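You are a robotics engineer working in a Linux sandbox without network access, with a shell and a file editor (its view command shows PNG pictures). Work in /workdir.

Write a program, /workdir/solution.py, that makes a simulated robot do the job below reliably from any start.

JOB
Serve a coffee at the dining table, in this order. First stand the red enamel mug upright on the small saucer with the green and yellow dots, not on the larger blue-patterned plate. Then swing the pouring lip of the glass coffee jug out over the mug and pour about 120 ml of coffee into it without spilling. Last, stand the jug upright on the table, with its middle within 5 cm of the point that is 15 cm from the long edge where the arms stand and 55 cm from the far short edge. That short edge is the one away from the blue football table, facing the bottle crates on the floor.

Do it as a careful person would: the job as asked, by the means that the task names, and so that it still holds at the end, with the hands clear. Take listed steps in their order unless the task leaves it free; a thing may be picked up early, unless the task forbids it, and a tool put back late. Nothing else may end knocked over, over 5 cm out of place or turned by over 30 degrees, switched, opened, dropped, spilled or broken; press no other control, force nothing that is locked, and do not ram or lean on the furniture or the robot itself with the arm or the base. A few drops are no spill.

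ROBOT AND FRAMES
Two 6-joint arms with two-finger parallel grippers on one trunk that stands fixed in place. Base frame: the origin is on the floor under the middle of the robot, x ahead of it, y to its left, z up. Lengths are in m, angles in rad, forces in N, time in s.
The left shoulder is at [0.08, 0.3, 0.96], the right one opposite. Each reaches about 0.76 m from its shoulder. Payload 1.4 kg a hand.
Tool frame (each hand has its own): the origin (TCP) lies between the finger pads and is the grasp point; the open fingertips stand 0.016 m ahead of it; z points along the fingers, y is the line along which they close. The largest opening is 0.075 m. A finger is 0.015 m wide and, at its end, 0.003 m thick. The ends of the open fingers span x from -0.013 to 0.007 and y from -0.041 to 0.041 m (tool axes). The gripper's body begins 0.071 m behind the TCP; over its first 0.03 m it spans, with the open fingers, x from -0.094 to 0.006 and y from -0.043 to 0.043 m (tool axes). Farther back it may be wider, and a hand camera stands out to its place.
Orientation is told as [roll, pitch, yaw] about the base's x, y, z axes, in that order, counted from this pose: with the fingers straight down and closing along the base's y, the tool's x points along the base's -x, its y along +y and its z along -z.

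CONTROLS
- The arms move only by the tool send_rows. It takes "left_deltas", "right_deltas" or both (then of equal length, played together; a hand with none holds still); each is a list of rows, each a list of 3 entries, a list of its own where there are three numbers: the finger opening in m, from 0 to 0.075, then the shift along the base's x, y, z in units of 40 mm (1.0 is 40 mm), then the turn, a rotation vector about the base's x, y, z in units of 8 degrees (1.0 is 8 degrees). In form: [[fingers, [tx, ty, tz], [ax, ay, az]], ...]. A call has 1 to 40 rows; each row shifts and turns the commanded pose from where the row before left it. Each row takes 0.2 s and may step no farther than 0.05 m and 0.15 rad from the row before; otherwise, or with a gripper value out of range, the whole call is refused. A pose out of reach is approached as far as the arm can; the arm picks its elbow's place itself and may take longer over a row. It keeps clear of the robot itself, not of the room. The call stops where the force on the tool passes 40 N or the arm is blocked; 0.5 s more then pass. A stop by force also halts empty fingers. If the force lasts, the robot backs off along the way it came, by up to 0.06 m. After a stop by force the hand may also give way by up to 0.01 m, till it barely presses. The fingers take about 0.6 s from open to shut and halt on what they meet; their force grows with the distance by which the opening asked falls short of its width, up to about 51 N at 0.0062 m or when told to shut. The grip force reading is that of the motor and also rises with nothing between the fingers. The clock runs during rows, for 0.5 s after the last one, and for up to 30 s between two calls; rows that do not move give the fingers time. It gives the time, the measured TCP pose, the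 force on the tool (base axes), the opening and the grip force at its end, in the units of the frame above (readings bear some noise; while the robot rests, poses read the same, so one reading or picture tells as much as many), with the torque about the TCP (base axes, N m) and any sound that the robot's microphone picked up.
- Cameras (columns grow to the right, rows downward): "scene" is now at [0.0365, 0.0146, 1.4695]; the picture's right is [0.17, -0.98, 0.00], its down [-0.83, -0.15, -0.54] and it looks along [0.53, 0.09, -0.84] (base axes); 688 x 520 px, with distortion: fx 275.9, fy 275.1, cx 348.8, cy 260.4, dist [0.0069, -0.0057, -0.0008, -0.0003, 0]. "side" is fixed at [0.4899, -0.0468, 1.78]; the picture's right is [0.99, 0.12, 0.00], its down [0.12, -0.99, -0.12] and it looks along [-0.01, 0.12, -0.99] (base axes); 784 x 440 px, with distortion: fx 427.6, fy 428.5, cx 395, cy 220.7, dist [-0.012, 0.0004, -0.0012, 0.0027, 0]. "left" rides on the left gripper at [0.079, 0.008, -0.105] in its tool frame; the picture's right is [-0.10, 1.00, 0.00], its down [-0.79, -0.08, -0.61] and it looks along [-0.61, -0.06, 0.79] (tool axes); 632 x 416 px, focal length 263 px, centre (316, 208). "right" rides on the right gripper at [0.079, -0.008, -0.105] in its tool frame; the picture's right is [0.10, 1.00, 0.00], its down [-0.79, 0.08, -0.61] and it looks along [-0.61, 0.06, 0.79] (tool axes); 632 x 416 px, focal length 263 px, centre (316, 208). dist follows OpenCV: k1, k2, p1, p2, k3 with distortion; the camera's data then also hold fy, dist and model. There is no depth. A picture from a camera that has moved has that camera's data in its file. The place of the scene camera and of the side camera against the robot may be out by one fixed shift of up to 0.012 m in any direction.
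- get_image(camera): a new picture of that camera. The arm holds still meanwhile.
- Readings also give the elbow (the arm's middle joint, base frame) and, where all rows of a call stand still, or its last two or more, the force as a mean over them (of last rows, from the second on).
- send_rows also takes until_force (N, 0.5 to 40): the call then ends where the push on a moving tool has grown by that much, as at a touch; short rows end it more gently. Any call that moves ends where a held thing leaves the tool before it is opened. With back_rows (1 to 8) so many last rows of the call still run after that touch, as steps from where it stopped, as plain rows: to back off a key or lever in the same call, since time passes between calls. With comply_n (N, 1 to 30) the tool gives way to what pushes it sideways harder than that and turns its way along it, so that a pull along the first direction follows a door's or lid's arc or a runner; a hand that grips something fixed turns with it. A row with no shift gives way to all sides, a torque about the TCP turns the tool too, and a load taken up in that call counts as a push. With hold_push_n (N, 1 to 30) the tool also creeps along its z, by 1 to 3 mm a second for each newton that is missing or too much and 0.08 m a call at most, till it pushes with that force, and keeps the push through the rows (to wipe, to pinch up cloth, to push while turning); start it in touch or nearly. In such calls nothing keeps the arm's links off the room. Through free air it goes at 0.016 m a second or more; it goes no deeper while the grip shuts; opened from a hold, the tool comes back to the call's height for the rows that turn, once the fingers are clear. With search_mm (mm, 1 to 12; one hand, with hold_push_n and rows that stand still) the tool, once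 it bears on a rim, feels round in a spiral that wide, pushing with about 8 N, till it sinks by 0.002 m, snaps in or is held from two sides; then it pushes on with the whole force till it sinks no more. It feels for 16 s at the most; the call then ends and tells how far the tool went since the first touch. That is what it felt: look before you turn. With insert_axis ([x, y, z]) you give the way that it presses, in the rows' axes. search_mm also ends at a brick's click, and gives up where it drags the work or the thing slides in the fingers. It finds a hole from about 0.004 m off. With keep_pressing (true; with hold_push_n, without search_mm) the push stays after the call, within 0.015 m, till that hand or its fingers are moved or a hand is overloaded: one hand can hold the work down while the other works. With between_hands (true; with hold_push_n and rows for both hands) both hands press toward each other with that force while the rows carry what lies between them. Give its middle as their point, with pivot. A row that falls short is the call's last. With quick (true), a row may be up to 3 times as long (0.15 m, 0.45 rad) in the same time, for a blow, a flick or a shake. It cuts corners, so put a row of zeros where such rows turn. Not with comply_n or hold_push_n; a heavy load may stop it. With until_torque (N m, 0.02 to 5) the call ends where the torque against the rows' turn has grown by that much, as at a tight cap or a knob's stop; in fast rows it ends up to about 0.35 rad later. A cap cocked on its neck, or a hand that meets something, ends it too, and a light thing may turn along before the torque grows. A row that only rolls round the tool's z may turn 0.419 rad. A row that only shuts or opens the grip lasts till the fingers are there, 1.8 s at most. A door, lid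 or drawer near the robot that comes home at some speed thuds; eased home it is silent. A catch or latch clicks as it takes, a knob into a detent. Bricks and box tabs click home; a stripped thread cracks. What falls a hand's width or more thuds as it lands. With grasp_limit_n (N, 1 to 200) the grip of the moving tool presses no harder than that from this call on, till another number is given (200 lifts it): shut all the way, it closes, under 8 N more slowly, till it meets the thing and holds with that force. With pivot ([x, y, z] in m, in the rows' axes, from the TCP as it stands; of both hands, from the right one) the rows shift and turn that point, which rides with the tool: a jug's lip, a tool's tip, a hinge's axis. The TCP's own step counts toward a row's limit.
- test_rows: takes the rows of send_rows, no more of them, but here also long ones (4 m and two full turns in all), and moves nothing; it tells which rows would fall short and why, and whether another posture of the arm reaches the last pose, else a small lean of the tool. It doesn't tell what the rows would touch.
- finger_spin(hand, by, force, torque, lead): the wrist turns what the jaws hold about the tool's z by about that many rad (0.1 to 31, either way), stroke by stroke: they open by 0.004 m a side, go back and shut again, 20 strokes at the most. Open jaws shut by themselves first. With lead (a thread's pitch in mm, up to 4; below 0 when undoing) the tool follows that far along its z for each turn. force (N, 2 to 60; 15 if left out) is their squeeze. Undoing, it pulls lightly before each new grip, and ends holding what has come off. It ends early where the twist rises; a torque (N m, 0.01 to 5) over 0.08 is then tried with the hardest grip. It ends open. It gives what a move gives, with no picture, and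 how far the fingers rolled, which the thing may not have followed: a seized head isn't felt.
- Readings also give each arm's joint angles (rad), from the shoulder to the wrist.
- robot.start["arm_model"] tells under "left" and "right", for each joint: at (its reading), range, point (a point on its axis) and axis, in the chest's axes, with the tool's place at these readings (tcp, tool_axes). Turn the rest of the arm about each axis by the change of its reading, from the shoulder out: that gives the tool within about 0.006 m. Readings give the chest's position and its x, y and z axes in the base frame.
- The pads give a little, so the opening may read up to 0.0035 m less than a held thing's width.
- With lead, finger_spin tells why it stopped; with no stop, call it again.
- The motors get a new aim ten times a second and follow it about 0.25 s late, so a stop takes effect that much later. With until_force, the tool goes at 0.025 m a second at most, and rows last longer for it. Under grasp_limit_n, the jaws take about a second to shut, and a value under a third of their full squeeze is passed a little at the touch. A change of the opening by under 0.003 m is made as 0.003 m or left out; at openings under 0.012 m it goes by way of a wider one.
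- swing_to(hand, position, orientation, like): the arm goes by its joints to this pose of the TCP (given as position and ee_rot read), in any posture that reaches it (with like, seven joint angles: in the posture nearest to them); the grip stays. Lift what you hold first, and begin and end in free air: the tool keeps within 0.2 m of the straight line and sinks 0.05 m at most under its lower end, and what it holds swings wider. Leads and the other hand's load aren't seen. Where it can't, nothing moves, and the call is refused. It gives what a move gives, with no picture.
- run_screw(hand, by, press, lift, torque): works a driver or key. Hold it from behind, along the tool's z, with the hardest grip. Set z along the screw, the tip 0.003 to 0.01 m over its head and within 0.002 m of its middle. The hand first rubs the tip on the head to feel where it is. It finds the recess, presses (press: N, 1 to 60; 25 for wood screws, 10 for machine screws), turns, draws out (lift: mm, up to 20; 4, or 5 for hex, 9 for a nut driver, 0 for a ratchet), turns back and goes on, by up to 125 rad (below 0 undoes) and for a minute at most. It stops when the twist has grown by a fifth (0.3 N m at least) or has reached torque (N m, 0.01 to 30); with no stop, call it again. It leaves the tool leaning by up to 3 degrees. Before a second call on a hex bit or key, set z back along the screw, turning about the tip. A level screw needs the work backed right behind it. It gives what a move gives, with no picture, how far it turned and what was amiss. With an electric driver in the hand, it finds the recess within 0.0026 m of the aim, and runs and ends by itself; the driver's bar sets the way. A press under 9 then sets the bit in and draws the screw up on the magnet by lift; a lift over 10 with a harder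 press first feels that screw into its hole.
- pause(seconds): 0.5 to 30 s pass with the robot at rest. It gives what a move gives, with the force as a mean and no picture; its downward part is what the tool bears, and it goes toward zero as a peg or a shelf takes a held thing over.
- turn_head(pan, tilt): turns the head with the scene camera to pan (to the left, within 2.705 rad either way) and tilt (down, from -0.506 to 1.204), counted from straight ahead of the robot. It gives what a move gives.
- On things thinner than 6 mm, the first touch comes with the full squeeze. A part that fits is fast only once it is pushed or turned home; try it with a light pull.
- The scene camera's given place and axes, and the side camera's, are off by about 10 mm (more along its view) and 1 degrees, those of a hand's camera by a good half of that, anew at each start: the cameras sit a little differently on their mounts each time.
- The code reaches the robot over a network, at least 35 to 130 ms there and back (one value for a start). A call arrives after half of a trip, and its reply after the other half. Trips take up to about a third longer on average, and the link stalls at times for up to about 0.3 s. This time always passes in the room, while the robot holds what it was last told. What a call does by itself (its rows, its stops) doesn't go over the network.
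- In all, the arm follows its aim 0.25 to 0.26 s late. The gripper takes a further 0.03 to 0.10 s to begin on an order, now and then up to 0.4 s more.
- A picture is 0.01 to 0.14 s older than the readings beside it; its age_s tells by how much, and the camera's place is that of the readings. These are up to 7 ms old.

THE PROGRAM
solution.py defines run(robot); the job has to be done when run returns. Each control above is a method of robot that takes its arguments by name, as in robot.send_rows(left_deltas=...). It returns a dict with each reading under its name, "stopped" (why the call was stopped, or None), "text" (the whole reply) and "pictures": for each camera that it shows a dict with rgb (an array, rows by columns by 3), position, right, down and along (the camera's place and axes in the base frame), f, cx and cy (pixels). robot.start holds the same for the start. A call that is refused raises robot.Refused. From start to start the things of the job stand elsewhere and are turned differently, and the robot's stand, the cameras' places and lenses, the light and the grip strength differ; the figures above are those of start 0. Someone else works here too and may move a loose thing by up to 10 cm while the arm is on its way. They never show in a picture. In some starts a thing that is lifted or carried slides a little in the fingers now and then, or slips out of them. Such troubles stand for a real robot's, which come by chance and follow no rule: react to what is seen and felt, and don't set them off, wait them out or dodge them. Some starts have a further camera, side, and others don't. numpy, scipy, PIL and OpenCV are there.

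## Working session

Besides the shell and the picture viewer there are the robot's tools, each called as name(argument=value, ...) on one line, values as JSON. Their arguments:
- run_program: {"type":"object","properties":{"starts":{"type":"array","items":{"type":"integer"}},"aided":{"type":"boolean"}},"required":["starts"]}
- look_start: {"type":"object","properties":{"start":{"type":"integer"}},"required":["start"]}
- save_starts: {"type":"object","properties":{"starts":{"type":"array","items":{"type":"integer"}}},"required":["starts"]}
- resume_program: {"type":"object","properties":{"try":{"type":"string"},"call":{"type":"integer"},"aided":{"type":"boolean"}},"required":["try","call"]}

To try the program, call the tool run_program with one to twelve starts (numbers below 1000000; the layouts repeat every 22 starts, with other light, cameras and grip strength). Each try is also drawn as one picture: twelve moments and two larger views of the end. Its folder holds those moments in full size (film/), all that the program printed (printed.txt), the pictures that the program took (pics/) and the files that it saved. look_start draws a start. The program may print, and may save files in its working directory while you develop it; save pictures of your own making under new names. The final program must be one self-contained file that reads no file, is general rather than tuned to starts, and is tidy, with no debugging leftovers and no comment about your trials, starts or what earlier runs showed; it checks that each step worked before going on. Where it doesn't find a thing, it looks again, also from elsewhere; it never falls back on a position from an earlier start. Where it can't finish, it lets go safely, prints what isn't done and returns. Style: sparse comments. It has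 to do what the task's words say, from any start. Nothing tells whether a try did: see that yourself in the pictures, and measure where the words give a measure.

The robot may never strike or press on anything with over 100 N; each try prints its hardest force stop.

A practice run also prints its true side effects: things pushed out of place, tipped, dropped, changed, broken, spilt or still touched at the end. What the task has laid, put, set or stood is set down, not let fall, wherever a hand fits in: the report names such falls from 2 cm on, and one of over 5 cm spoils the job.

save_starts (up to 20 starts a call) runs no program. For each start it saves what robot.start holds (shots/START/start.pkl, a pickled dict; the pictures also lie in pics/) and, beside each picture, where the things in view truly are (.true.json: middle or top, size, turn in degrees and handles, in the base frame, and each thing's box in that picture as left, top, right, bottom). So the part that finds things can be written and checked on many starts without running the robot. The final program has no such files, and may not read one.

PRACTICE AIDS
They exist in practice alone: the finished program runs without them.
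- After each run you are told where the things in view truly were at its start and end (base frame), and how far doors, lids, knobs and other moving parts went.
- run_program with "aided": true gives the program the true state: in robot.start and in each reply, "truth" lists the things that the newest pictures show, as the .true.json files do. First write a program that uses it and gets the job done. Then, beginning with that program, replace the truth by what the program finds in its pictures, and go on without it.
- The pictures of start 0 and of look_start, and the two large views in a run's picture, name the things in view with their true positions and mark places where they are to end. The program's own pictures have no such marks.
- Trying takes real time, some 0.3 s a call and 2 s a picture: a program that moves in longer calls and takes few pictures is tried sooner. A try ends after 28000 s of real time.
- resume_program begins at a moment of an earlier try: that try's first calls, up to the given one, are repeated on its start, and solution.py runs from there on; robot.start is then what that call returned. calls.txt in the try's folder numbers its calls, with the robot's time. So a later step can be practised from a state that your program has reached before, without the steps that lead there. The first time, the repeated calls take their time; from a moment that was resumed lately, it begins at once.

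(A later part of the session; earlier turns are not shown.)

```bash
cd /workdir && cat src/f_job.py
```

```text
# ---------------------------------------------------------------- the job

WANTED_ML = 120
ML_PER_RAD = 600
JUG_GOAL = np.r_[np.array([0.15, 0.55]) - TABLE_HALF, 0]
JUG_MIDDLE = -0.014 * X


def on_table(pose):
    return upright([*pose.p[:2], TABLE_Z], pose.yaw)


def apart(a, b):
    return norm((a.p - b.p)[..., :2])


def parked(arm):
    return as_right(arm.hand, Pose([0.21, -0.47, 0.97], pointing(-0.85, rad(84))))


def see(view, thing, outline, guess, search, hint=None):
    """The thing near where it is expected, or close by a hint, as a hand's camera sees it."""
    fit = fit_near(view, outline, guess, search)
    if hint:
        fit = best_of([fit, fit_near(view, outline, hint, NEXT_LOOK)])
    for axis in (X, -X, Y, -Y):
        if fit.quality < 0.38:
            fit = best_of([fit, fit_near(view, outline, guess.turned(turn(axis, 0.09), guess(CENTRE)), search)])
    if fit.quality < (0.36 if search is FIRST_LOOK else 0.26) or norm(fit.pose.up - guess.up) > 0.35:
        raise Trouble(f"the {thing.name} is not where it was expected")
    return fit.pose


def dose_tilts(rest, onset, extra):
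    """A short, full stream, since a trickle would run down the glass; then time for the waves to die down."""
    start = onset + rad(7)
    return np.r_[np.linspace(rest, start, 4)[1:3], np.linspace(start + extra, start, 1 + int(extra / 0.0267))[::-1],
                 np.linspace(start + extra, rest, 4)[1:], [rest] * 7]


class Job:
    def __init__(self, robot):
        self.rig = Rig(robot)
        self.things = self.mug, self.saucer, self.jug = Mug(), Saucer(), Jug()
        self.table = self.room = self.pan = self.onset = None
        self.depths, self.poured, self.served, self.surveyed = [], 0.0, False, False
        self.setbacks = self.strokes = 0

    # ------------------------------------------------------------ looking

    def begin(self):
        """Clear the view, and find each hand's camera on the way."""
        for arm in self.rig.arms:
            if not arm.lens:
                pictures = [self.rig.picture(arm.hand)]
                arm.move(arm.aim + 0.08 * Z)
                pictures.append(self.rig.picture(arm.hand))
                arm.move(parked(arm))
                arm.calibrate([*pictures, self.rig.picture(arm.hand)])
        best = NO_FIT
        for pan in (0, -0.2, 0.2, -0.4, 0.4):
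            view = self.rig.look(pan)
            stated = view.pose
            fit = find_table(view)
            if fit.quality > best.quality:
                best, self.pan, mount = fit, pan, stated.inverse @ view.pose
            if best.quality > 0.33:
                break
        if best.quality < 0.2:
            raise Trouble("the table's edges are not to be seen")
        self.table, self.rig.head_mount = best.pose, mount

    def spot(self, view, thing, lenience):
        """The thing in a view of the whole table, or None."""
        guesses = [fit.pose for fit in candidates(view, self.table, thing)]
        recalled = [on_table(pose) for pose in (thing.pose, thing is self.saucer and self.mug.pose) if pose]
        fit = best_of([fit_near(view, thing.body, guess, FROM_ABOVE) for guess in guesses + recalled])
        if fit.quality < thing.plain and thing is self.mug and guesses:
            fit = best_of([fit, mug_askew(view, guesses[0].p)])
        if fit.quality < thing.plain - lenience:
            return None
        pose = with_handle(view, thing, fit.pose)
        return pose if thing is self.mug and pose.tilt > rad(12) else on_table(pose)

    def survey(self):
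        """Park both arms and find everything anew, turning the head where something does not show."""
        if not self.table:
            self.begin()
        for arm in self.rig.arms:
            self.travel(arm, parked(arm))
            arm.regain_track()
        whole = self.rig.look(self.pan)
        for thing in self.things:
            for pan, lenience in ((0, 0), (0.35, 0), (-0.35, 0), (0.7, 0), (-0.7, 0), (0, 0.1)):
                view = self.rig.look(self.pan + pan) if pan else whole
                pose = self.spot(view, thing, lenience)
                if pose:
                    break
            else:
                raise Trouble(f"the {thing.name} is not to be seen on the table")
            thing.pose = pose
            if thing is self.jug:
                self.depths.append(coffee_in_jug(view, pose))
        if apart(self.mug.pose, self.saucer.pose) < 0.05:
            self.mug.pose += SEAT
        self.room = Room(self.rig, self.table, whole, self.things, self.room)

    # ------------------------------------------------------------ moving and gripping

    def travel(self, arm, goal, opening=OPEN):
        arm.opening = opening
        if norm(goal.p - arm.aim.p) > 0.001:
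            arm.move(*(free_way(self.room, arm, goal) if self.room else [goal]))

    def take(self, arm, thing, hold, grip, route):
        """Steer the fingers to a grip and shut them. Gives the grip that was got."""
        self.travel(arm, backed_off(thing.pose @ grip), hold.opening)
        seen = see(arm.look(), thing, thing.outline, thing.pose, FIRST_LOOK)
        if apart(seen, thing.pose) > 0.045 + 0.01 * self.setbacks or norm(step(thing.pose, seen)[1]) > 0.4:
            raise Trouble(f"the {thing.name} has been moved")
        arm.align(thing.pose, seen, grip)
        grip = rocked(self.room, arm, thing, hold, grip, route)
        for distance in (0.045, 0.018, 0):
            if slack(arm.hand, seen @ grip) < 0:
                raise Trouble(f"the {thing.name} is out of reach")
            arm.settle(backed_off(seen @ grip, distance))
            before, seen = seen, see(arm.look(), thing, thing.outline, seen, NEXT_LOOK)
            if norm((seen @ grip).p - (before @ grip).p) > 0.011 + 0.25 * distance:
                raise Trouble(f"the {thing.name} has shifted")
        arm.grip(0)
        view = arm.look()
        seen = see(view, thing, thing.outline, seen, JUST_GRIPPED)
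        held = seen.inverse @ view.hand
        if not hold.widths[0] < arm.width < hold.widths[1] or norm(held.p - grip.p) > 0.012:
            raise Trouble(f"the grip on the {thing.name} is not sound")
        arm.align(thing.pose, seen, held)
        return held

    def carry(self, arm, thing, held, route, land):
        """Take a thing along a route in one call, lifting it first and setting it down if it is to land."""
        tools, load = [arm.own(pose @ held) for pose in route], Load(thing.weight, held.inverse(MIDDLE))
        lifting = not arm.laden
        if lifting and min(slack(arm.hand, tool, load) for tool in (arm.aim, *tools)) < -0.025:
            raise Trouble(f"the {thing.name} cannot be carried with this grip")
        arm.load = load
        commands = arm.taking_up(4)[1:] if lifting else []
        commands += arm.course(tools, 0.08, 0.4, 33 - len(commands))
        try:
            arm.send(commands + (arm.taking_up(6)[::-1] if land else commands[-1:]))
        finally:
            if land or not arm.laden:
                thing.pose = on_table(arm.common(arm.aim) @ held.inverse)
        if land:
            self.let_go(arm)

    def let_go(self, arm):
        arm.load, arm.twist, arm.offset = NO_LOAD, Pose(), arm.offset / 2
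        if not arm.opening:
            arm.grip(min(arm.width + 0.032, 0.06))
        if arm.opening < OPEN:
            way = backed_off(arm.aim, 0.05), backed_off(arm.aim)
            arm.move(*(relieved(arm, pose, pose.p, [X, Y, Z]) for pose in way), speed=0.1)
            arm.opening = OPEN

    def shift(self, thing, stroke, onto_saucer=False):
        """Move a thing by its rim, low over the table; should that fail, take it back."""
        if stroke.cost >= HOPELESS:
            raise Trouble(f"no hand can move the {thing.name} by its rim")
        arm, route = stroke.arm, stroke.route
        higher = np.maximum(soft(apart(route, self.saucer.pose), 0.21, 0.15), soft(route.tilt, 0, 0.6))
        aloft = route + along(Z, LIFT + 0.032 * higher * (thing is self.mug))
        held = self.take(arm, thing, BY_RIM, stroke.grip, aloft)
        try:
            self.carry(arm, thing, held, [*aloft] + [route[-1]] * (not onto_saucer), not onto_saucer)
            if onto_saucer:
                self.seat_mug(arm, held, aloft[-1])
        finally:
            if arm.laden:
                reached = norm(arm.own(aloft @ held).p - arm.aim.p).argmin()
                self.carry(arm, thing, held, [*aloft[reached::-1], route[0]], True)

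    # ------------------------------------------------------------ the mug

    def seat_mug(self, arm, held, over):
        """Lower the mug into the saucer's well while the other hand's camera sees both."""
        watcher, saucer, self.mug.pose = self.rig.other(arm), self.saucer.pose, over
        hand = arm_balls(arm.hand, arm.pose)
        busy = np.vstack([hand, arm_balls(arm.hand, backed_off(arm.pose + -0.03 * Z))])
        wanted = np.vstack([saucer(ring(0.09, 0.02, 12)), over(ring(0.05, MUG_TOP))])
        self.travel(watcher, plan_watch(self.room, watcher, saucer(MIDDLE), wanted, busy, hand[1:], rad(32))[0])
        link, search = Pose(), FIRST_LOOK
        for attempt in range(5):
            view, felt = watcher.look(), arm.pose @ held.inverse
            mug = see(view, self.mug, self.mug.body, link @ felt, search)
            view.cover_balls(mug.place(self.mug.balls))
            saucer = see(view, self.saucer, self.saucer.body, saucer, search)
            link, search = mug @ felt.inverse, NEXT_LOOK
            shift = saucer(SEAT) - mug.p
            if norm(shift[:2]) > 0.12:
                raise Trouble("the saucer has been moved")
            righted = arm.pose.turned(between(mug.up, unit(saucer.up + 0.3 * Z)), felt.p)
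            goal = relieved(arm, righted + shift, felt.p + shift, [Z])
            if norm(shift[:2]) < 0.003 + 0.002 * attempt and shift[2] > -0.016:
                arm.nudge(goal + -0.002 * Z)
                arm.send(arm.taking_up(2)[::-1])
                return self.let_go(arm)
            if norm(shift[:2]) > 0.012:
                arm.nudge(goal + max(0.025, -shift[2]) * Z)
            arm.settle(goal + 0.009 * Z)
        raise Trouble("the mug does not come over the saucer")

    def place_mug(self):
        mug, saucer = self.mug, self.saucer
        if apart(mug.pose, saucer.pose) < 0.018 and mug.pose.tilt < 0.1:
            return True
        turns = rad(np.arange(-105, 106, 15))
        crosswise = cos(mug.pose.yaw + turns - self.table.yaw - pi / 2) ** 2
        routes = bowed_routes(self.room, mug, saucer.pose(SEAT), turns, 0.3 * abs(turns) + crosswise, [saucer])
        stroke = plan_stroke(self.room, mug, *routes)
        if not stroke.whole:
            stroke.route.p[-1, 2] = TABLE_Z
        self.shift(mug, stroke, stroke.whole)
        return False

    # ------------------------------------------------------------ the coffee

    def jug_stroke(self, stands, costs):
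        """One stroke by the rim toward the best of these poses."""
        turns = wrap(stands.yaw - self.jug.pose.yaw)
        turns, i = np.r_[turns, turns - 2 * pi * np.sign(turns)], np.tile(np.arange(len(turns)), 2)
        costs = costs[i] + 0.9 * abs(turns) + 7 * apart(stands, self.jug.pose)[i]
        best = np.argsort(costs)[:150]
        routes = bowed_routes(self.room, self.jug, stands.p[i[best]], turns[best], costs[best])
        return plan_stroke(self.room, self.jug, *routes)

    def serve(self):
        if self.served:
            return True
        if not self.place_mug():
            return False
        room, jug, rim = self.room, self.jug, self.mug.pose(MUG_TOP * Z)
        _, arm, grip, azimuth = plan_pour(room, jug, rim)
        over = pouring(rim, azimuth, READY_TILT) @ tipped(-READY_TILT)
        cost = plan_carry(room, arm, jug, grip, jug.pose, over)[1] + stand_costs(room, arm, jug, grip, jug.pose)
        if cost > 4 + 2 * self.strokes:
            stands, costs = free_stands(room, jug, jug.pose.p)
            costs += sum(stand_costs(room, arm, jug, grip, stands @ upright(0 * Z, yaw)) for yaw in (-0.17, 0.17))
            costs += room.doubt(stands) + remoteness(jug, stands) + 0.7 * abs(wrap(stands.yaw - azimuth))
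            stroke = self.jug_stroke(stands, costs)
            if stroke.cost < min(cost + 6, HOPELESS) or cost >= HOPELESS:
                self.shift(jug, stroke)
                self.strokes += 1
                return False
        held = self.take(arm, jug, BY_HANDLE, grip, pour_poses(rim, azimuth)[1:])
        try:
            self.carry(arm, jug, held, plan_carry(room, arm, jug, held, jug.pose, over)[0], False)
            self.pour(arm, held, azimuth)
        finally:
            for _ in range(3):
                if arm.laden:
                    self.put_jug(arm, held, over)
        return False

    def watch_mug(self, watcher):
        """The watching hand's view, set right by the mug that it shows."""
        view, mug = watcher.look(), self.mug.pose
        seen = see(view, self.mug, self.mug.body, mug, FIRST_LOOK)
        view.pose = view.pose.turned(between(seen.up, Z), seen.p) + (mug.p - seen.p)
        self.poured = coffee_in_mug(view, mug)
        self.jug.weight = Jug.weight - 0.0098 * self.poured
        view.cover_balls(mug.place(self.mug.balls))
        return view

    def pour(self, arm, held, azimuth):
        """Pour in doses; between them the other hand's camera reads the mug and steers the lip."""
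        watcher, mug, rim = self.rig.other(arm), self.mug.pose, self.mug.pose(MUG_TOP * Z)
        self.travel(watcher, watch_pour(self.room, arm, self.jug, rim, held, azimuth)[0])
        arm.check_hold()
        held = tipped(arm.wedged).inverse @ held
        arm.move(arm.own(pouring(rim, azimuth, READY_TILT) @ held), speed=0.06, spin=0.35)
        self.onset = self.onset or rad(56.3 - 850 * (np.median(self.depths) - 0.044))
        link, misreadings, attempt, dosed = None, [0.0], 0, False
        while attempt < 7 and self.onset < rad(80):
            view, felt = self.watch_mug(watcher), arm.common(arm.pose) @ held.inverse
            if self.poured > WANTED_ML - 8:
                self.served = True
                return
            arm.check_hold()
            if not link and apart(mug, see(view, self.saucer, self.saucer.body, mug + -SEAT, NEXT_LOOK)) > 0.03:
                raise Trouble("the mug is off the saucer")
            jug = see(view, self.jug, jug_mouth, felt, IN_OTHER_HAND if link else FIRST_LOOK, link and link @ felt)
            if norm((lowest_of_rim(jug) - lowest_of_rim(felt))[:2]) > 0.045 + 0.005 * self.setbacks:
                raise Trouble("the lip is not where the arm should have it")
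            link = jug @ felt.inverse
            if not dosed:
                misreadings.append(jug.tilt - felt.tilt)
                tilt = felt.tilt + np.mean(misreadings) + rad(2)
            rest, extra = max(tilt, self.onset - rad(12)), min(WANTED_ML - self.poured, 75) / ML_PER_RAD
            miss = pouring(rim, azimuth, tilt)(JUG_LIP) - lowest_of_rim(jug)
            dose = tipping(arm.aim, held, azimuth, tilt, dose_tilts(tilt, self.onset, extra))
            aimed = rest - tilt < rad(3) and norm(miss) < 0.005 + 0.001 * attempt
            if aimed and slack(arm.hand, dose, arm.load).min() > -0.03:
                self.dose(arm, dose)
                self.onset, attempt, dosed = self.onset + extra, 0, True
            else:
                aim = arm.aim + miss * (1 if attempt == 0 else 0.75)
                dose = tipping(aim, held, azimuth, tilt, dose_tilts(rest, self.onset, extra))
                lip = (aim @ held.inverse)(JUG_LIP)
                swing = relief(arm, dose, lip, [Z])
                arm.move(dose[-1].turned(turn(swing), lip), speed=0.05, spin=0.2)
                tilt, azimuth, attempt = rest, azimuth + swing[2], attempt + 1
        raise Trouble("the lip does not come over the mug" if attempt else "no more coffee comes")

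    def dose(self, arm, poses):
        try:
            arm.send(braced(arm.hand, poses, arm.load))
        except Trouble:
            arm.move(poses[-1])
            raise

    def put_jug(self, arm, grip, over):
        """Stand the jug on its goal or as near to it as this hand can; with the mug still to fill, where it stood."""
        room, jug, watcher = self.room, self.jug, self.rig.other(arm)
        # Of a jug that has tipped in the fingers, the table rights the last few degrees.
        pitch = np.clip(arm.wedged - rad(12), 0, LEAN)
        held, lean = tipped(pitch).inverse @ grip, LEAN - pitch
        here = arm.common(arm.aim) @ held.inverse
        if norm((here(JUG_LIP) - over(JUG_LIP))[:2]) > 0.1:
            over = upright(here.p + 0.02 * Z, here.yaw)
        goal, yaw = (self.table(JUG_GOAL), over.yaw) if self.served else (jug.pose(JUG_MIDDLE), jug.pose.yaw)
        stands, costs = free_stands(room, jug, goal)
        off, stands = norm(stands.p - goal), stands @ Pose(-JUG_MIDDLE)
        costs += stand_costs(room, arm, jug, held, stands, lean) + 0.5 * abs(wrap(stands.yaw - yaw))
        again = remoteness(jug, stands) + fetch_costs(room, arm, jug, grip, stands)
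        costs += (off > 0.001) * (3 + 10 * off + room.doubt(stands) + again)
        best = np.argsort(costs)[:8]
        routes, extra = zip(*(plan_carry(room, arm, jug, held, stands[i], over, lean) for i in best))
        i = np.argmin(costs[best] + extra)
        route = [*routes[i][::-1], *(stands[best[i]] + [0.008 * Z, 0 * Z])]
        try:
            arm.move(arm.aim + 0.02 * Z, arm.own(route[0] @ held), speed=0.06, spin=0.35)
            self.travel(watcher, parked(watcher))
            self.carry(arm, jug, held, route, True)
        except Trouble as trouble:
            print(trouble)
            arm.failures.append(arm.aim.up)

    def place_jug(self):
        if not self.place_mug():
            return False
        goal = self.table(JUG_GOAL)
        if norm(self.jug.pose(JUG_MIDDLE) - goal) < 0.018:
            return True
        yaws = self.jug.pose.yaw + rad(np.arange(-60, 61, 10))
        self.shift(self.jug, self.jug_stroke(upright(goal, yaws) @ Pose(-JUG_MIDDLE), 0 * yaws))
        return False

    # ------------------------------------------------------------ the whole

    def recover(self, trouble):
        print(trouble)
        self.setbacks += 1
        for arm in self.rig.arms:
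            if not isinstance(trouble, Slip):
                arm.failures.append(arm.aim.up)
            try:
                self.let_go(arm)
            except Trouble as further:
                print(further)

    def see_through(self, work):
        """Look and act until the step is seen to be done."""
        self.setbacks = self.strokes = 0
        for _ in range(20):
            try:
                if not self.surveyed:
                    self.survey()
                self.surveyed = False
                self.surveyed = work()
            except Trouble as trouble:
                self.recover(trouble)
            if self.surveyed or self.setbacks > 9:
                break
        return self.surveyed


def run(robot):
    job = Job(robot)
    steps = [(job.place_mug, "the mug is not on the saucer"), (job.serve, "the coffee is not poured"),
             (job.place_jug, "the jug is not in its place")]
    while steps and job.see_through(steps[0][0]):
        steps.pop(0)
    for _, undone in steps:
        print("Not done:", undone)
```

run_program(starts=[204,205,206,207,208,209,210,211,212,213,214,215])

```text
start 204: the program ran to its end; ended at 195 s after 98 calls; force stops 0; side effects: none; picture: runs/099_start204/film.png
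truly, at the start (base frame, m): enamel mug middle [0.62, 0.31, 0.799], turned 22.0 degrees; painted saucer middle [0.525, 0.087, 0.772], turned 150.0 degrees; coffee jug middle [0.556, -0.18, 0.812], turned 146.0 degrees; dining table top [0.85, -0.1, 0.76], turned 0.0 degrees; four-six domino middle [0.573, -0.475, 0.765], turned 146.0 degrees; six-six domino middle [0.652, -0.464, 0.765], turned -169.0 degrees; blank-one domino middle [0.578, -0.556, 0.765], turned -111.0 degrees; blue-rimmed glass middle [0.675, 0.52, 0.818], turned 10.0 degrees; one-three domino middle [0.66, -0.548, 0.765], turned 95.0 degrees; blank-two domino middle [0.735, -0.468, 0.765], turned 143.0 degrees; one-two domino middle [0.586, -0.636, 0.765], turned 72.0 degrees; three-four domino middle [0.736, -0.55, 0.765], turned 100.0 degrees; two-five domino middle [0.663, -0.633, 0.765], turned 116.0 degrees
truly, at the end (base frame, m): enamel mug middle [0.535, 0.084, 0.807], turned 15.0 degrees; painted saucer middle [0.525, 0.087, 0.772], turned 150.0 degrees; coffee jug middle [0.586, -0.271, 0.812], turned 21.0 degrees; dining table top [0.85, -0.1, 0.76], turned 0.0 degrees; four-six domino middle [0.573, -0.475, 0.765], turned 146.0 degrees; blank-one domino middle [0.578, -0.556, 0.765], turned -111.0 degrees

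start 205: the program ran to its end; ended at 222 s after 117 calls; force stops 0; side effects: none; picture: runs/099_start205/film.png
truly, at the start (base frame, m): enamel mug middle [0.528, 0.284, 0.799], turned -92.0 degrees; painted saucer middle [0.553, 0.043, 0.772], turned -14.0 degrees; coffee jug middle [0.616, -0.261, 0.812], turned -128.0 degrees; dining table top [0.9, -0.15, 0.76], turned 0.0 degrees; four-six domino middle [0.623, -0.525, 0.765], turned 146.0 degrees; blue-rimmed glass middle [0.725, 0.47, 0.818], turned 10.0 degrees; blank-one domino middle [0.628, -0.606, 0.765], turned -111.0 degrees; green chilli sauce bottle middle [0.781, 0.18, 0.837], turned -90.0 degrees; one-three domino middle [0.71, -0.598, 0.765], turned 95.0 degrees
truly, at the end (base frame, m): enamel mug middle [0.53, 0.042, 0.807], turned -172.0 degrees; painted saucer middle [0.553, 0.043, 0.772], turned -14.0 degrees; coffee jug middle [0.619, -0.32, 0.812], turned -71.0 degrees; dining table top [0.9, -0.15, 0.76], turned 0.0 degrees

start 206: the program ran to its end; ended at 192 s after 99 calls; force stops 0; side effects: none; picture: runs/099_start206/film.png
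truly, at the start (base frame, m): enamel mug middle [0.587, 0.212, 0.799], turned -11.0 degrees; painted saucer middle [0.563, -0.061, 0.772], turned -148.0 degrees; coffee jug middle [0.612, -0.357, 0.812], turned -116.0 degrees; dining table top [0.9, -0.15, 0.76], turned 0.0 degrees; four-six domino middle [0.623, -0.525, 0.765], turned 146.0 degrees; blue-rimmed glass middle [0.725, 0.47, 0.818], turned 10.0 degrees; blank-one domino middle [0.628, -0.606, 0.765], turned -111.0 degrees; one-three domino middle [0.71, -0.598, 0.765], turned 95.0 degrees
truly, at the end (base frame, m): enamel mug middle [0.573, -0.074, 0.807], turned -8.0 degrees; painted saucer middle [0.563, -0.061, 0.772], turned -148.0 degrees; coffee jug middle [0.616, -0.33, 0.812], turned -58.0 degrees; dining table top [0.9, -0.15, 0.76], turned 0.0 degrees

start 207: the program ran to its end; ended at 213 s after 112 calls; force stops 0; side effects: none; picture: runs/099_start207/film.png
truly, at the start (base frame, m): enamel mug middle [0.576, 0.41, 0.799], turned 51.0 degrees; painted saucer middle [0.564, 0.112, 0.772], turned 138.0 degrees; coffee jug middle [0.668, -0.151, 0.812], turned 46.0 degrees; dining table top [0.9, 0.05, 0.76], turned 0.0 degrees; four-six domino middle [0.623, -0.325, 0.765], turned 146.0 degrees; blank-one domino middle [0.628, -0.406, 0.765], turned -111.0 degrees; one-two domino middle [0.636, -0.486, 0.765], turned 72.0 degrees; six-six domino middle [0.702, -0.314, 0.765], turned -169.0 degrees; one-three domino middle [0.71, -0.398, 0.765], turned 95.0 degrees; two-six domino middle [0.625, -0.568, 0.765], turned 58.0 degrees; two-five domino middle [0.713, -0.483, 0.765], turned 116.0 degrees; blank-two domino middle [0.785, -0.318, 0.765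], turned 143.0 degrees; three-four domino middle [0.786, -0.4, 0.765], turned 100.0 degrees; two-two domino middle [0.716, -0.577, 0.765], turned -17.0 degrees; blank-three domino middle [0.785, -0.477, 0.765], turned 155.0 degrees
truly, at the end (base frame, m): enamel mug middle [0.574, 0.109, 0.807], turned 14.0 degrees; painted saucer middle [0.564, 0.112, 0.772], turned 137.0 degrees; coffee jug middle [0.632, -0.13, 0.812], turned 36.0 degrees; dining table top [0.9, 0.05, 0.76], turned 0.0 degrees
the mug is not where it was expected

start 208: the program ran to its end; ended at 611 s after 267 calls; force stops 0; side effects: coffee maker jug broken; spilled 255 ml or g; coffee maker jug was dropped, not set down; something was spilt; picture: runs/099_start208/film.png
truly, at the start (base frame, m): enamel mug middle [0.643, 0.286, 0.799], turned -29.0 degrees; painted saucer middle [0.544, 0.082, 0.772], turned 98.0 degrees; coffee jug middle [0.593, -0.212, 0.812], turned 74.0 degrees; dining table top [0.9, -0.15, 0.76], turned 0.0 degrees; four-six domino middle [0.623, -0.525, 0.765], turned 146.0 degrees; blue-rimmed glass middle [0.725, 0.47, 0.818], turned 10.0 degrees; blank-one domino middle [0.628, -0.606, 0.765], turned -111.0 degrees
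truly, at the end (base frame, m): enamel mug middle [0.555, 0.073, 0.807], turned -12.0 degrees; painted saucer middle [0.544, 0.082, 0.772], turned 98.0 degrees; coffee jug middle [151.608, 8.459, -60.002], turned -11.0 degrees; dining table top [0.9, -0.15, 0.76], turned 0.0 degrees
the jug is not where it was expected
the jug is not to be seen on the table
the jug is not to be seen on the table
the jug is not to be seen on the table
the jug is not to be seen on the table
the jug is not to be seen on the table
the jug is not to be seen on the table
the jug is not to be seen on the table
the jug is not to be seen on the table
the jug is not to be seen on the table
Not done: the coffee is not poured
Not done: the jug is not in its place

start 209: the program ran to its end; ended at 194 s after 102 calls; force stops 0; side effects: none; picture: runs/099_start209/film.png
truly, at the start (base frame, m): enamel mug middle [0.478, 0.275, 0.799], turned -18.0 degrees; painted saucer middle [0.426, 0.092, 0.772], turned -125.0 degrees; coffee jug middle [0.622, -0.169, 0.812], turned 140.0 degrees; dining table top [0.742, 0.177, 0.76], turned 45.0 degrees; green chilli sauce bottle middle [0.558, 0.361, 0.837], turned -45.0 degrees; citronella candle middle [0.424, 0.495, 0.802], turned 45.0 degrees; blue-rimmed glass middle [0.18, 0.491, 0.818], turned 55.0 degrees; palm basket middle [0.721, 0.199, 0.796], turned 45.0 degrees; tostada middle [0.721, 0.198, 0.783], turned -135.0 degrees; four-six domino middle [0.812, -0.284, 0.765], turned -169.0 degrees; painted plate middle [0.622, 0.651, 0.772], turned 120.0 degrees; blue-rimmed glass middle [0.428, 0.739, 0.818], turned -136.0 degrees
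truly, at the end (base frame, m): enamel mug middle [0.434, 0.098, 0.807], turned 36.0 degrees; painted saucer middle [0.426, 0.092, 0.772], turned -125.0 degrees; coffee jug middle [0.681, -0.153, 0.812], turned -19.0 degrees; dining table top [0.742, 0.177, 0.76], turned 45.0 degrees; blue-rimmed glass middle [0.18, 0.491, 0.818], turned 55.0 degrees; citronella candle middle [0.424, 0.495, 0.802], turned 45.0 degrees; blue-rimmed glass middle [0.428, 0.739, 0.818], turned -136.0 degrees; green chilli sauce bottle middle [0.558, 0.361, 0.837], turned -45.0 degrees

start 210: the program ran to its end; ended at 279 s after 146 calls; force stops 0; side effects: none; picture: runs/099_start210/film.png
truly, at the start (base frame, m): enamel mug middle [0.588, 0.334, 0.799], turned -110.0 degrees; painted saucer middle [0.555, 0.06, 0.772], turned -23.0 degrees; coffee jug middle [0.689, -0.202, 0.812], turned -91.0 degrees; dining table top [0.85, -0.15, 0.76], turned 0.0 degrees; four-six domino middle [0.573, -0.525, 0.765], turned 146.0 degrees; six-six domino middle [0.652, -0.514, 0.765], turned -169.0 degrees; blue-rimmed glass middle [0.675, 0.47, 0.818], turned 10.0 degrees; blank-one domino middle [0.578, -0.606, 0.765], turned -111.0 degrees; one-three domino middle [0.66, -0.598, 0.765], turned 95.0 degrees; blank-two domino middle [0.735, -0.518, 0.765], turned 143.0 degrees; one-two domino middle [0.586, -0.686, 0.765], turned 72.0 degrees
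truly, at the end (base frame, m): enamel mug middle [0.534, 0.052, 0.807], turned -159.0 degrees; painted saucer middle [0.555, 0.06, 0.772], turned -23.0 degrees; coffee jug middle [0.587, -0.322, 0.812], turned -82.0 degrees; dining table top [0.85, -0.15, 0.76], turned 0.0 degrees; four-six domino middle [0.573, -0.525, 0.765], turned 146.0 degrees; blank-one domino middle [0.578, -0.606, 0.765], turned -111.0 degrees
the mug is not where it was expected
the jug is not where it was expected

start 211: the program ran to its end; ended at 209 s after 102 calls; force stops 0; side effects: none; picture: runs/099_start211/film.png
truly, at the start (base frame, m): enamel mug middle [0.509, 0.337, 0.799], turned 127.0 degrees; painted saucer middle [0.53, -0.01, 0.772], turned -85.0 degrees; coffee jug middle [0.525, -0.331, 0.812], turned 30.0 degrees; dining table top [0.85, -0.2, 0.76], turned 0.0 degrees; four-six domino middle [0.573, -0.575, 0.765], turned 146.0 degrees; blue-rimmed glass middle [0.675, 0.42, 0.818], turned 10.0 degrees; six-six domino middle [0.652, -0.564, 0.765], turned -169.0 degrees; blank-one domino middle [0.578, -0.656, 0.765], turned -111.0 degrees; blank-two domino middle [0.735, -0.568, 0.765], turned 143.0 degrees; one-three domino middle [0.66, -0.648, 0.765], turned 95.0 degrees
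truly, at the end (base frame, m): enamel mug middle [0.512, -0.013, 0.807], turned 173.0 degrees; painted saucer middle [0.53, -0.01, 0.772], turned -85.0 degrees; coffee jug middle [0.576, -0.391, 0.812], turned -1.0 degrees; dining table top [0.85, -0.2, 0.76], turned 0.0 degrees; four-six domino middle [0.573, -0.575, 0.765], turned 146.0 degrees
the mug has been moved

start 212: the program ran to its end; ended at 360 s after 176 calls; force stops 0; side effects: none; picture: runs/099_start212/film.png
truly, at the start (base frame, m): enamel mug middle [0.662, 0.3, 0.799], turned -28.0 degrees; painted saucer middle [0.54, 0.077, 0.772], turned -91.0 degrees; coffee jug middle [0.672, -0.138, 0.812], turned -86.0 degrees; dining table top [0.9, 0.05, 0.76], turned 0.0 degrees; four-six domino middle [0.623, -0.325, 0.765], turned 146.0 degrees; blank-one domino middle [0.628, -0.406, 0.765], turned -111.0 degrees; one-two domino middle [0.636, -0.486, 0.765], turned 72.0 degrees; six-six domino middle [0.702, -0.314, 0.765], turned -169.0 degrees; one-three domino middle [0.71, -0.398, 0.765], turned 95.0 degrees; two-six domino middle [0.625, -0.568, 0.765], turned 58.0 degrees; two-five domino middle [0.713, -0.483, 0.765], turned 116.0 degrees; blank-two domino middle [0.785, -0.318, 0.765], turned 143.0 degrees; three-four domino middle [0.786, -0.4, 0.765], turned 100.0 degrees; two-two domino middle [0.716, -0.577, 0.765], turned -17.0 degrees; blank-three domino middle [0.785, -0.477, 0.765], turned 155.0 degrees
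truly, at the end (base frame, m): enamel mug middle [0.55, 0.066, 0.807], turned -14.0 degrees; painted saucer middle [0.54, 0.077, 0.772], turned -91.0 degrees; coffee jug middle [0.619, -0.136, 0.812], turned -53.0 degrees; dining table top [0.9, 0.05, 0.76], turned 0.0 degrees
the load has slipped in the right hand
the right arm stopped: stopped in row 11 (right hand): the held thing left the tool; the commanded pose is now the measured one

start 213: the program ran to its end; ended at 190 s after 101 calls; force stops 0; side effects: none; picture: runs/099_start213/film.png
truly, at the start (base frame, m): enamel mug middle [0.561, 0.198, 0.799], turned 27.0 degrees; painted saucer middle [0.552, 0.021, 0.772], turned -105.0 degrees; coffee jug middle [0.617, -0.304, 0.812], turned -105.0 degrees; dining table top [0.9, -0.15, 0.76], turned 0.0 degrees; four-six domino middle [0.623, -0.525, 0.765], turned 146.0 degrees; blue-rimmed glass middle [0.725, 0.47, 0.818], turned 10.0 degrees; six-six domino middle [0.702, -0.514, 0.765], turned -169.0 degrees; blank-one domino middle [0.628, -0.606, 0.765], turned -111.0 degrees; green chilli sauce bottle middle [0.784, 0.18, 0.837], turned -90.0 degrees; one-three domino middle [0.71, -0.598, 0.765], turned 95.0 degrees
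truly, at the end (base frame, m): enamel mug middle [0.566, 0.018, 0.807], turned 17.0 degrees; painted saucer middle [0.552, 0.021, 0.772], turned -105.0 degrees; coffee jug middle [0.619, -0.324, 0.812], turned -77.0 degrees; dining table top [0.9, -0.15, 0.76], turned 0.0 degrees

start 214: the program ran to its end; ended at 298 s after 148 calls; force stops 0; side effects: none; picture: runs/099_start214/film.png
truly, at the start (base frame, m): enamel mug middle [0.551, 0.201, 0.799], turned 127.0 degrees; painted saucer middle [0.559, -0.03, 0.772], turned 180.0 degrees; coffee jug middle [0.592, -0.32, 0.812], turned -177.0 degrees; dining table top [0.9, -0.15, 0.76], turned 0.0 degrees; four-six domino middle [0.623, -0.525, 0.765], turned 146.0 degrees; blue-rimmed glass middle [0.725, 0.47, 0.818], turned 10.0 degrees; six-six domino middle [0.702, -0.514, 0.765], turned -169.0 degrees; blank-one domino middle [0.628, -0.606, 0.765], turned -111.0 degrees; one-three domino middle [0.71, -0.598, 0.765], turned 95.0 degrees
truly, at the end (base frame, m): enamel mug middle [0.538, -0.062, 0.807], turned 174.0 degrees; painted saucer middle [0.561, -0.06, 0.772], turned 176.0 degrees; coffee jug middle [0.617, -0.32, 0.812], turned -69.0 degrees; dining table top [0.9, -0.15, 0.76], turned 0.0 degrees
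the load has slipped in the right hand

start 215: the program ran to its end; ended at 190 s after 95 calls; force stops 0; side effects: none; picture: runs/099_start215/film.png
truly, at the start (base frame, m): enamel mug middle [0.6, 0.158, 0.799], turned -132.0 degrees; painted saucer middle [0.527, -0.032, 0.772], turned -119.0 degrees; coffee jug middle [0.501, -0.272, 0.812], turned 103.0 degrees; dining table top [0.85, -0.2, 0.76], turned 0.0 degrees; blue-rimmed glass middle [0.675, 0.42, 0.818], turned 10.0 degrees; four-six domino middle [0.573, -0.575, 0.765], turned 146.0 degrees; six-six domino middle [0.652, -0.564, 0.765], turned -169.0 degrees; green chilli sauce bottle middle [0.747, 0.13, 0.837], turned -90.0 degrees; blank-one domino middle [0.578, -0.656, 0.765], turned -111.0 degrees; palm basket middle [0.747, -0.1, 0.796], turned 0.0 degrees; tostada middle [0.747, -0.1, 0.783], turned 180.0 degrees; tostada middle [0.747, -0.1, 0.779], turned 0.0 degrees; tostada middle [0.747, -0.1, 0.771], turned -144.0 degrees; blank-two domino middle [0.735, -0.568, 0.765], turned 143.0 degrees; one-three domino middle [0.66, -0.648, 0.765], turned 95.0 degrees
truly, at the end (base frame, m): enamel mug middle [0.507, -0.044, 0.807], turned -165.0 degrees; painted saucer middle [0.527, -0.032, 0.772], turned -119.0 degrees; coffee jug middle [0.586, -0.377, 0.812], turned 12.0 degrees; dining table top [0.85, -0.2, 0.76], turned 0.0 degrees; four-six domino middle [0.573, -0.575, 0.765], turned 146.0 degrees
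```

View /workdir/runs/099_start208/film.png

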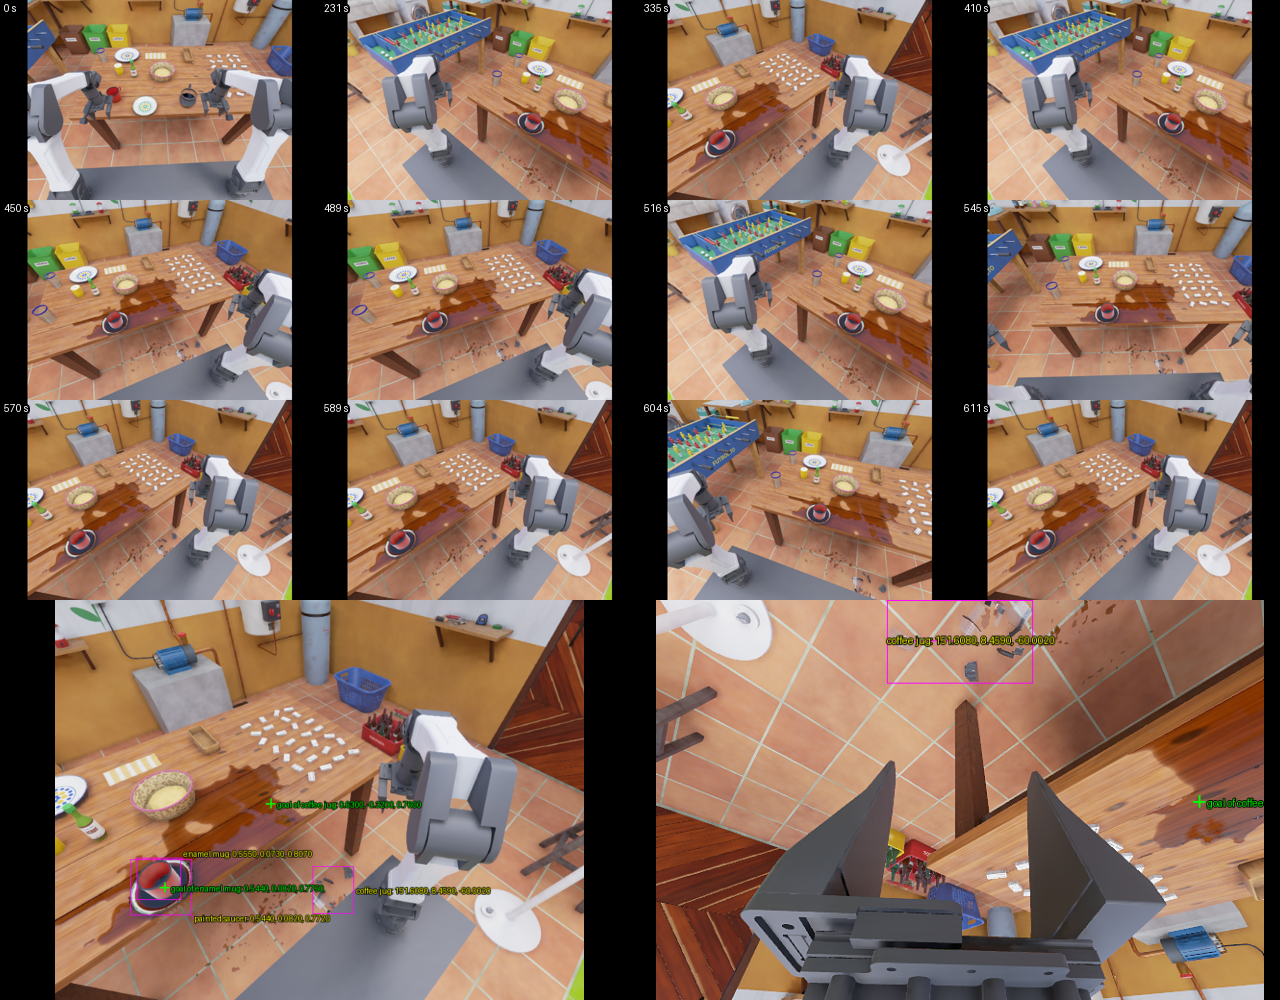

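```bash
cd /workdir && ls runs/099_start208 && ls runs/099_start208/pics | head -80 && sed -n 1,130p runs/099_start208/calls.txt | cut -c1-200; cat dev/show.py; cat dev/level.py
```

```text
calls.txt
film
film.png
pics
printed.txt
solution.py
000_left.json
000_left.png
000_right.json
000_right.png
000_scene.json
000_scene.png
000_side.json
000_side.png
001_left.json
001_left.png
003_left.json
003_left.png
005_left.json
005_left.png
006_right.json
006_right.png
009_right.json
009_right.png
011_right.json
011_right.png
013_scene.json
013_scene.png
014_scene.json
014_scene.png
017_left.json
017_left.png
020_left.json
020_left.png
025_left.json
025_left.png
030_left.json
030_left.png
032_left.json
032_left.png
036_right.json
036_right.png
040_right.json
040_right.png
049_scene.json
049_scene.png
052_right.json
052_right.png
056_right.json
056_right.png
060_right.json
060_right.png
064_right.json
064_right.png
067_right.json
067_right.png
074_scene.json
074_scene.png
077_right.json
077_right.png
080_right.json
080_right.png
084_right.json
084_right.png
088_right.json
088_right.png
091_right.json
091_right.png
098_scene.json
098_scene.png
101_right.json
101_right.png
105_right.json
105_right.png
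107_right.json
107_right.png
112_right.json
112_right.png
114_right.json
114_right.png
119_left.json
119_left.png
128_scene.json
128_scene.png
130_scene.json
130_scene.png
1 0.1 s get_image
2 1.3 s send_rows
3 1.3 s get_image
4 4.1 s send_rows
5 4.2 s get_image
6 4.8 s get_image
7 5.9 s send_rows
8 6.0 s get_image
9 8.8 s send_rows
10 8.9 s get_image
11 10.5 s turn_head
12 10.6 s get_image
13 11.3 s get_image
14 17.5 s send_rows
15 17.6 s get_image
16 20.7 s send_rows
17 21.7 s send_rows
18 21.8 s get_image
19 23.6 s send_rows
20 24.5 s send_rows
21 25.5 s send_rows
22 25.6 s get_image
23 27.2 s send_rows
24 28.1 s send_rows
25 29.1 s send_rows
26 29.2 s get_image
27 31.4 s send_rows
28 31.5 s get_image
29 37.9 s send_rows
30 42.1 s send_rows
31 42.1 s get_image
32 45.7 s send_rows
33 46.7 s send_rows
34 46.7 s get_image
35 48.5 s send_rows
36 49.6 s send_rows
37 51.6 s send_rows
38 53.8 s send_rows
39 58.6 s send_rows
40 62.7 s send_rows
41 62.8 s get_image
42 71.6 s send_rows
43 71.7 s get_image
44 74.5 s send_rows
45 75.5 s send_rows
46 76.5 s send_rows
47 76.5 s get_image
48 78.5 s send_rows
49 79.5 s send_rows
50 79.6 s get_image
51 81.2 s send_rows
52 82.2 s send_rows
53 83.2 s send_rows
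54 83.2 s get_image
55 85.5 s send_rows
56 85.5 s get_image
57 94.6 s send_rows
58 96.6 s send_rows
59 98.8 s send_rows
60 103.2 s send_rows
61 103.3 s get_image
62 110.7 s send_rows
63 110.8 s get_image
64 114.2 s send_rows
65 115.4 s send_rows
66 115.5 s get_image
67 117.5 s send_rows
68 118.7 s send_rows
69 118.8 s get_image
70 120.5 s send_rows
71 121.5 s send_rows
72 122.5 s send_rows
73 122.5 s get_image
74 124.7 s send_rows
75 124.8 s get_image
76 132.8 s send_rows
77 134.8 s send_rows
78 137.0 s send_rows
79 140.8 s send_rows
80 140.9 s get_image
81 149.7 s send_rows
82 149.7 s get_image
83 153.0 s send_rows
84 154.0 s send_rows
85 155.0 s send_rows
86 155.1 s get_image
87 157.0 s send_rows
88 157.1 s get_image
89 158.7 s send_rows
90 159.7 s send_rows
91 160.6 s send_rows
92 160.7 s get_image
93 162.7 s send_rows
94 162.7 s get_image
95 170.8 s send_rows
96 174.9 s send_rows
97 177.9 s send_rows
98 178.0 s get_image
99 189.0 s send_rows
100 193.0 s send_rows
101 201.6 s send_rows
102 203.2 s send_rows
103 205.4 s send_rows
104 211.6 s send_rows
105 211.7 s get_image
106 217.8 s turn_head
107 217.9 s get_image
108 224.2 s turn_head
109 224.3 s get_image
110 230.7 s turn_head
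111 230.7 s get_image
112 237.4 s turn_head
113 237.5 s get_image
114 250.1 s turn_head
115 250.1 s get_image
116 252.3 s turn_head
117 252.4 s get_image
118 254.9 s turn_head
119 254.9 s get_image
120 257.3 s turn_head
121 257.4 s get_image
122 259.9 s turn_head
123 260.0 s get_image
124 265.9 s turn_head
125 265.9 s get_image
126 272.1 s turn_head
127 272.1 s get_image
128 278.5 s turn_head
129 278.6 s get_image
130 285.3 s turn_head
import sys,pickle; import numpy as np
from PIL import Image, ImageDraw
out=[]
for a in sys.argv[1:]:
    if a.startswith('runs'): L=pickle.load(open(a+'/log.pkl','rb')); name=a[5:]
    else:
        cam,P=list(L[int(a)][1]['pictures'].items())[0]
        im=Image.fromarray(np.uint8(P['rgb'])); out.append((im.rotate(180) if cam in('left','right') else im,name+' '+a))
cols=1 if len(out)==1 else 2 if len(out) in(2,4) else 3 if len(out)<10 else 4
w=int(min(695,1500/cols)); h=max(int(im.height*w/im.width) for im,_ in out)
M=Image.new('RGB',(w*cols,h*((len(out)+cols-1)//cols)))
for i,(im,t) in enumerate(out):
    im=im.resize((w,int(im.height*w/im.width)),Image.BICUBIC); ImageDraw.Draw(im).text((3,3),t,fill=(255,255,0)); M.paste(im,(w*(i%cols),h*(i//cols)))
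M.save('v/a.png')
# offline: coffee level from the last close view of each run, with a montage for checking by eye
import sys,glob,json,re,numpy as np,cv2
sys.path.insert(0,'/workdir')
import solution as S
from PIL import Image
def load(p):
    d=json.load(open(p[:-4]+'.json')); d['rgb']=np.array(Image.open(p).convert('RGB')); return d
tiles=[]
for r in sorted(sum((glob.glob('runs/%s_*'%a) for a in sys.argv[1:]),[]),key=lambda s:(s[5:8],int(s.split('start')[1]))):
    pics=sorted(p for p in glob.glob(r+'/pics/*.png') if 'left' in p or 'right' in p)
    # the watcher: a run of pictures by one hand from the same place
    pos=[np.array(json.load(open(p[:-4]+'.json'))['position']) for p in pics]
    idx=[i for i in range(2,len(pics)) if np.linalg.norm(pos[i]-pos[i-1])<0.003 and np.linalg.norm(pos[i]-pos[i-2])<0.003 and pos[i][2]>1.0]
    p=pics[idx[-1]]; d=load(p); v=S.View(d)
    mug=S.Mug()
    rgb=d['rgb'].astype(float); red=((rgb[...,0]>1.9*rgb[...,1])&(rgb[...,0]>1.9*rgb[...,2])&(rgb[...,0]>50)).astype(np.uint8)
    n,lab,st,cen=cv2.connectedComponentsWithStats(cv2.morphologyEx(red,cv2.MORPH_CLOSE,np.ones((9,9),np.uint8)))
    best=S.NO_FIT
    for k in np.argsort(-st[1:,4])[:4]+1:
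        ray=v.ray(cen[k]); 
        if ray[2]>-0.05: continue
        q=v.pose.p+ray*(0.81-v.pose.p[2])/ray[2]
        if np.linalg.norm(q-v.pose.p)>0.7: continue
        f=S.fit_near(v,mug.body,S.upright([q[0],q[1],S.TABLE_Z+S.SEAT[2]],0),S.FIRST_LOOK)
        f=S.fit_near(v,mug.body,f.pose,S.FIRST_LOOK)
        if f.quality>best.quality: best=f
    ml=S.coffee_in_mug(v,best.pose)
    print(r[5:],p.split('/')[-1],'q %.2f'%best.quality,'ml %.0f'%ml)
    c=v.project(best.pose(0.06*S.Z)); z=4; h=36
    x0,y0=int(c[0])-h,int(c[1])-h
    im=cv2.resize(cv2.copyMakeBorder(d['rgb'],100,100,100,100,0)[y0+100:y0+100+2*h,x0+100:x0+100+2*h],None,fx=z,fy=z,interpolation=cv2.INTER_CUBIC)
    im=(255*(im/255.)**0.6).astype(np.uint8)
    facing=S.heading(best.pose.inverse(v.pose.p))
    for vol,col in((90,(0,255,255)),(120,(0,255,0)),(150,(255,255,0))):
        hz=S.MUG_FLOOR+vol/1e6/np.pi/S.MUG_BORE**2
        w=best.pose(S.ring(S.MUG_BORE,hz,72)[24:49:4]@S.turn(S.Z,facing+np.pi).T)
        for u in v.project(w): cv2.circle(im,tuple(int(round(t)) for t in ((u-[x0,y0]+0.5)*z-0.5)),1,col,-1)
    cv2.putText(im,'%s %.0f ml'%(r.split('start')[1],ml),(4,16),0,0.55,(255,255,255),2)
    tiles.append(im)
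while len(tiles)%4: tiles.append(0*tiles[0])
Image.fromarray(np.vstack([np.hstack(tiles[i:i+4]) for i in range(0,len(tiles),4)])).save('v/level.png')
```

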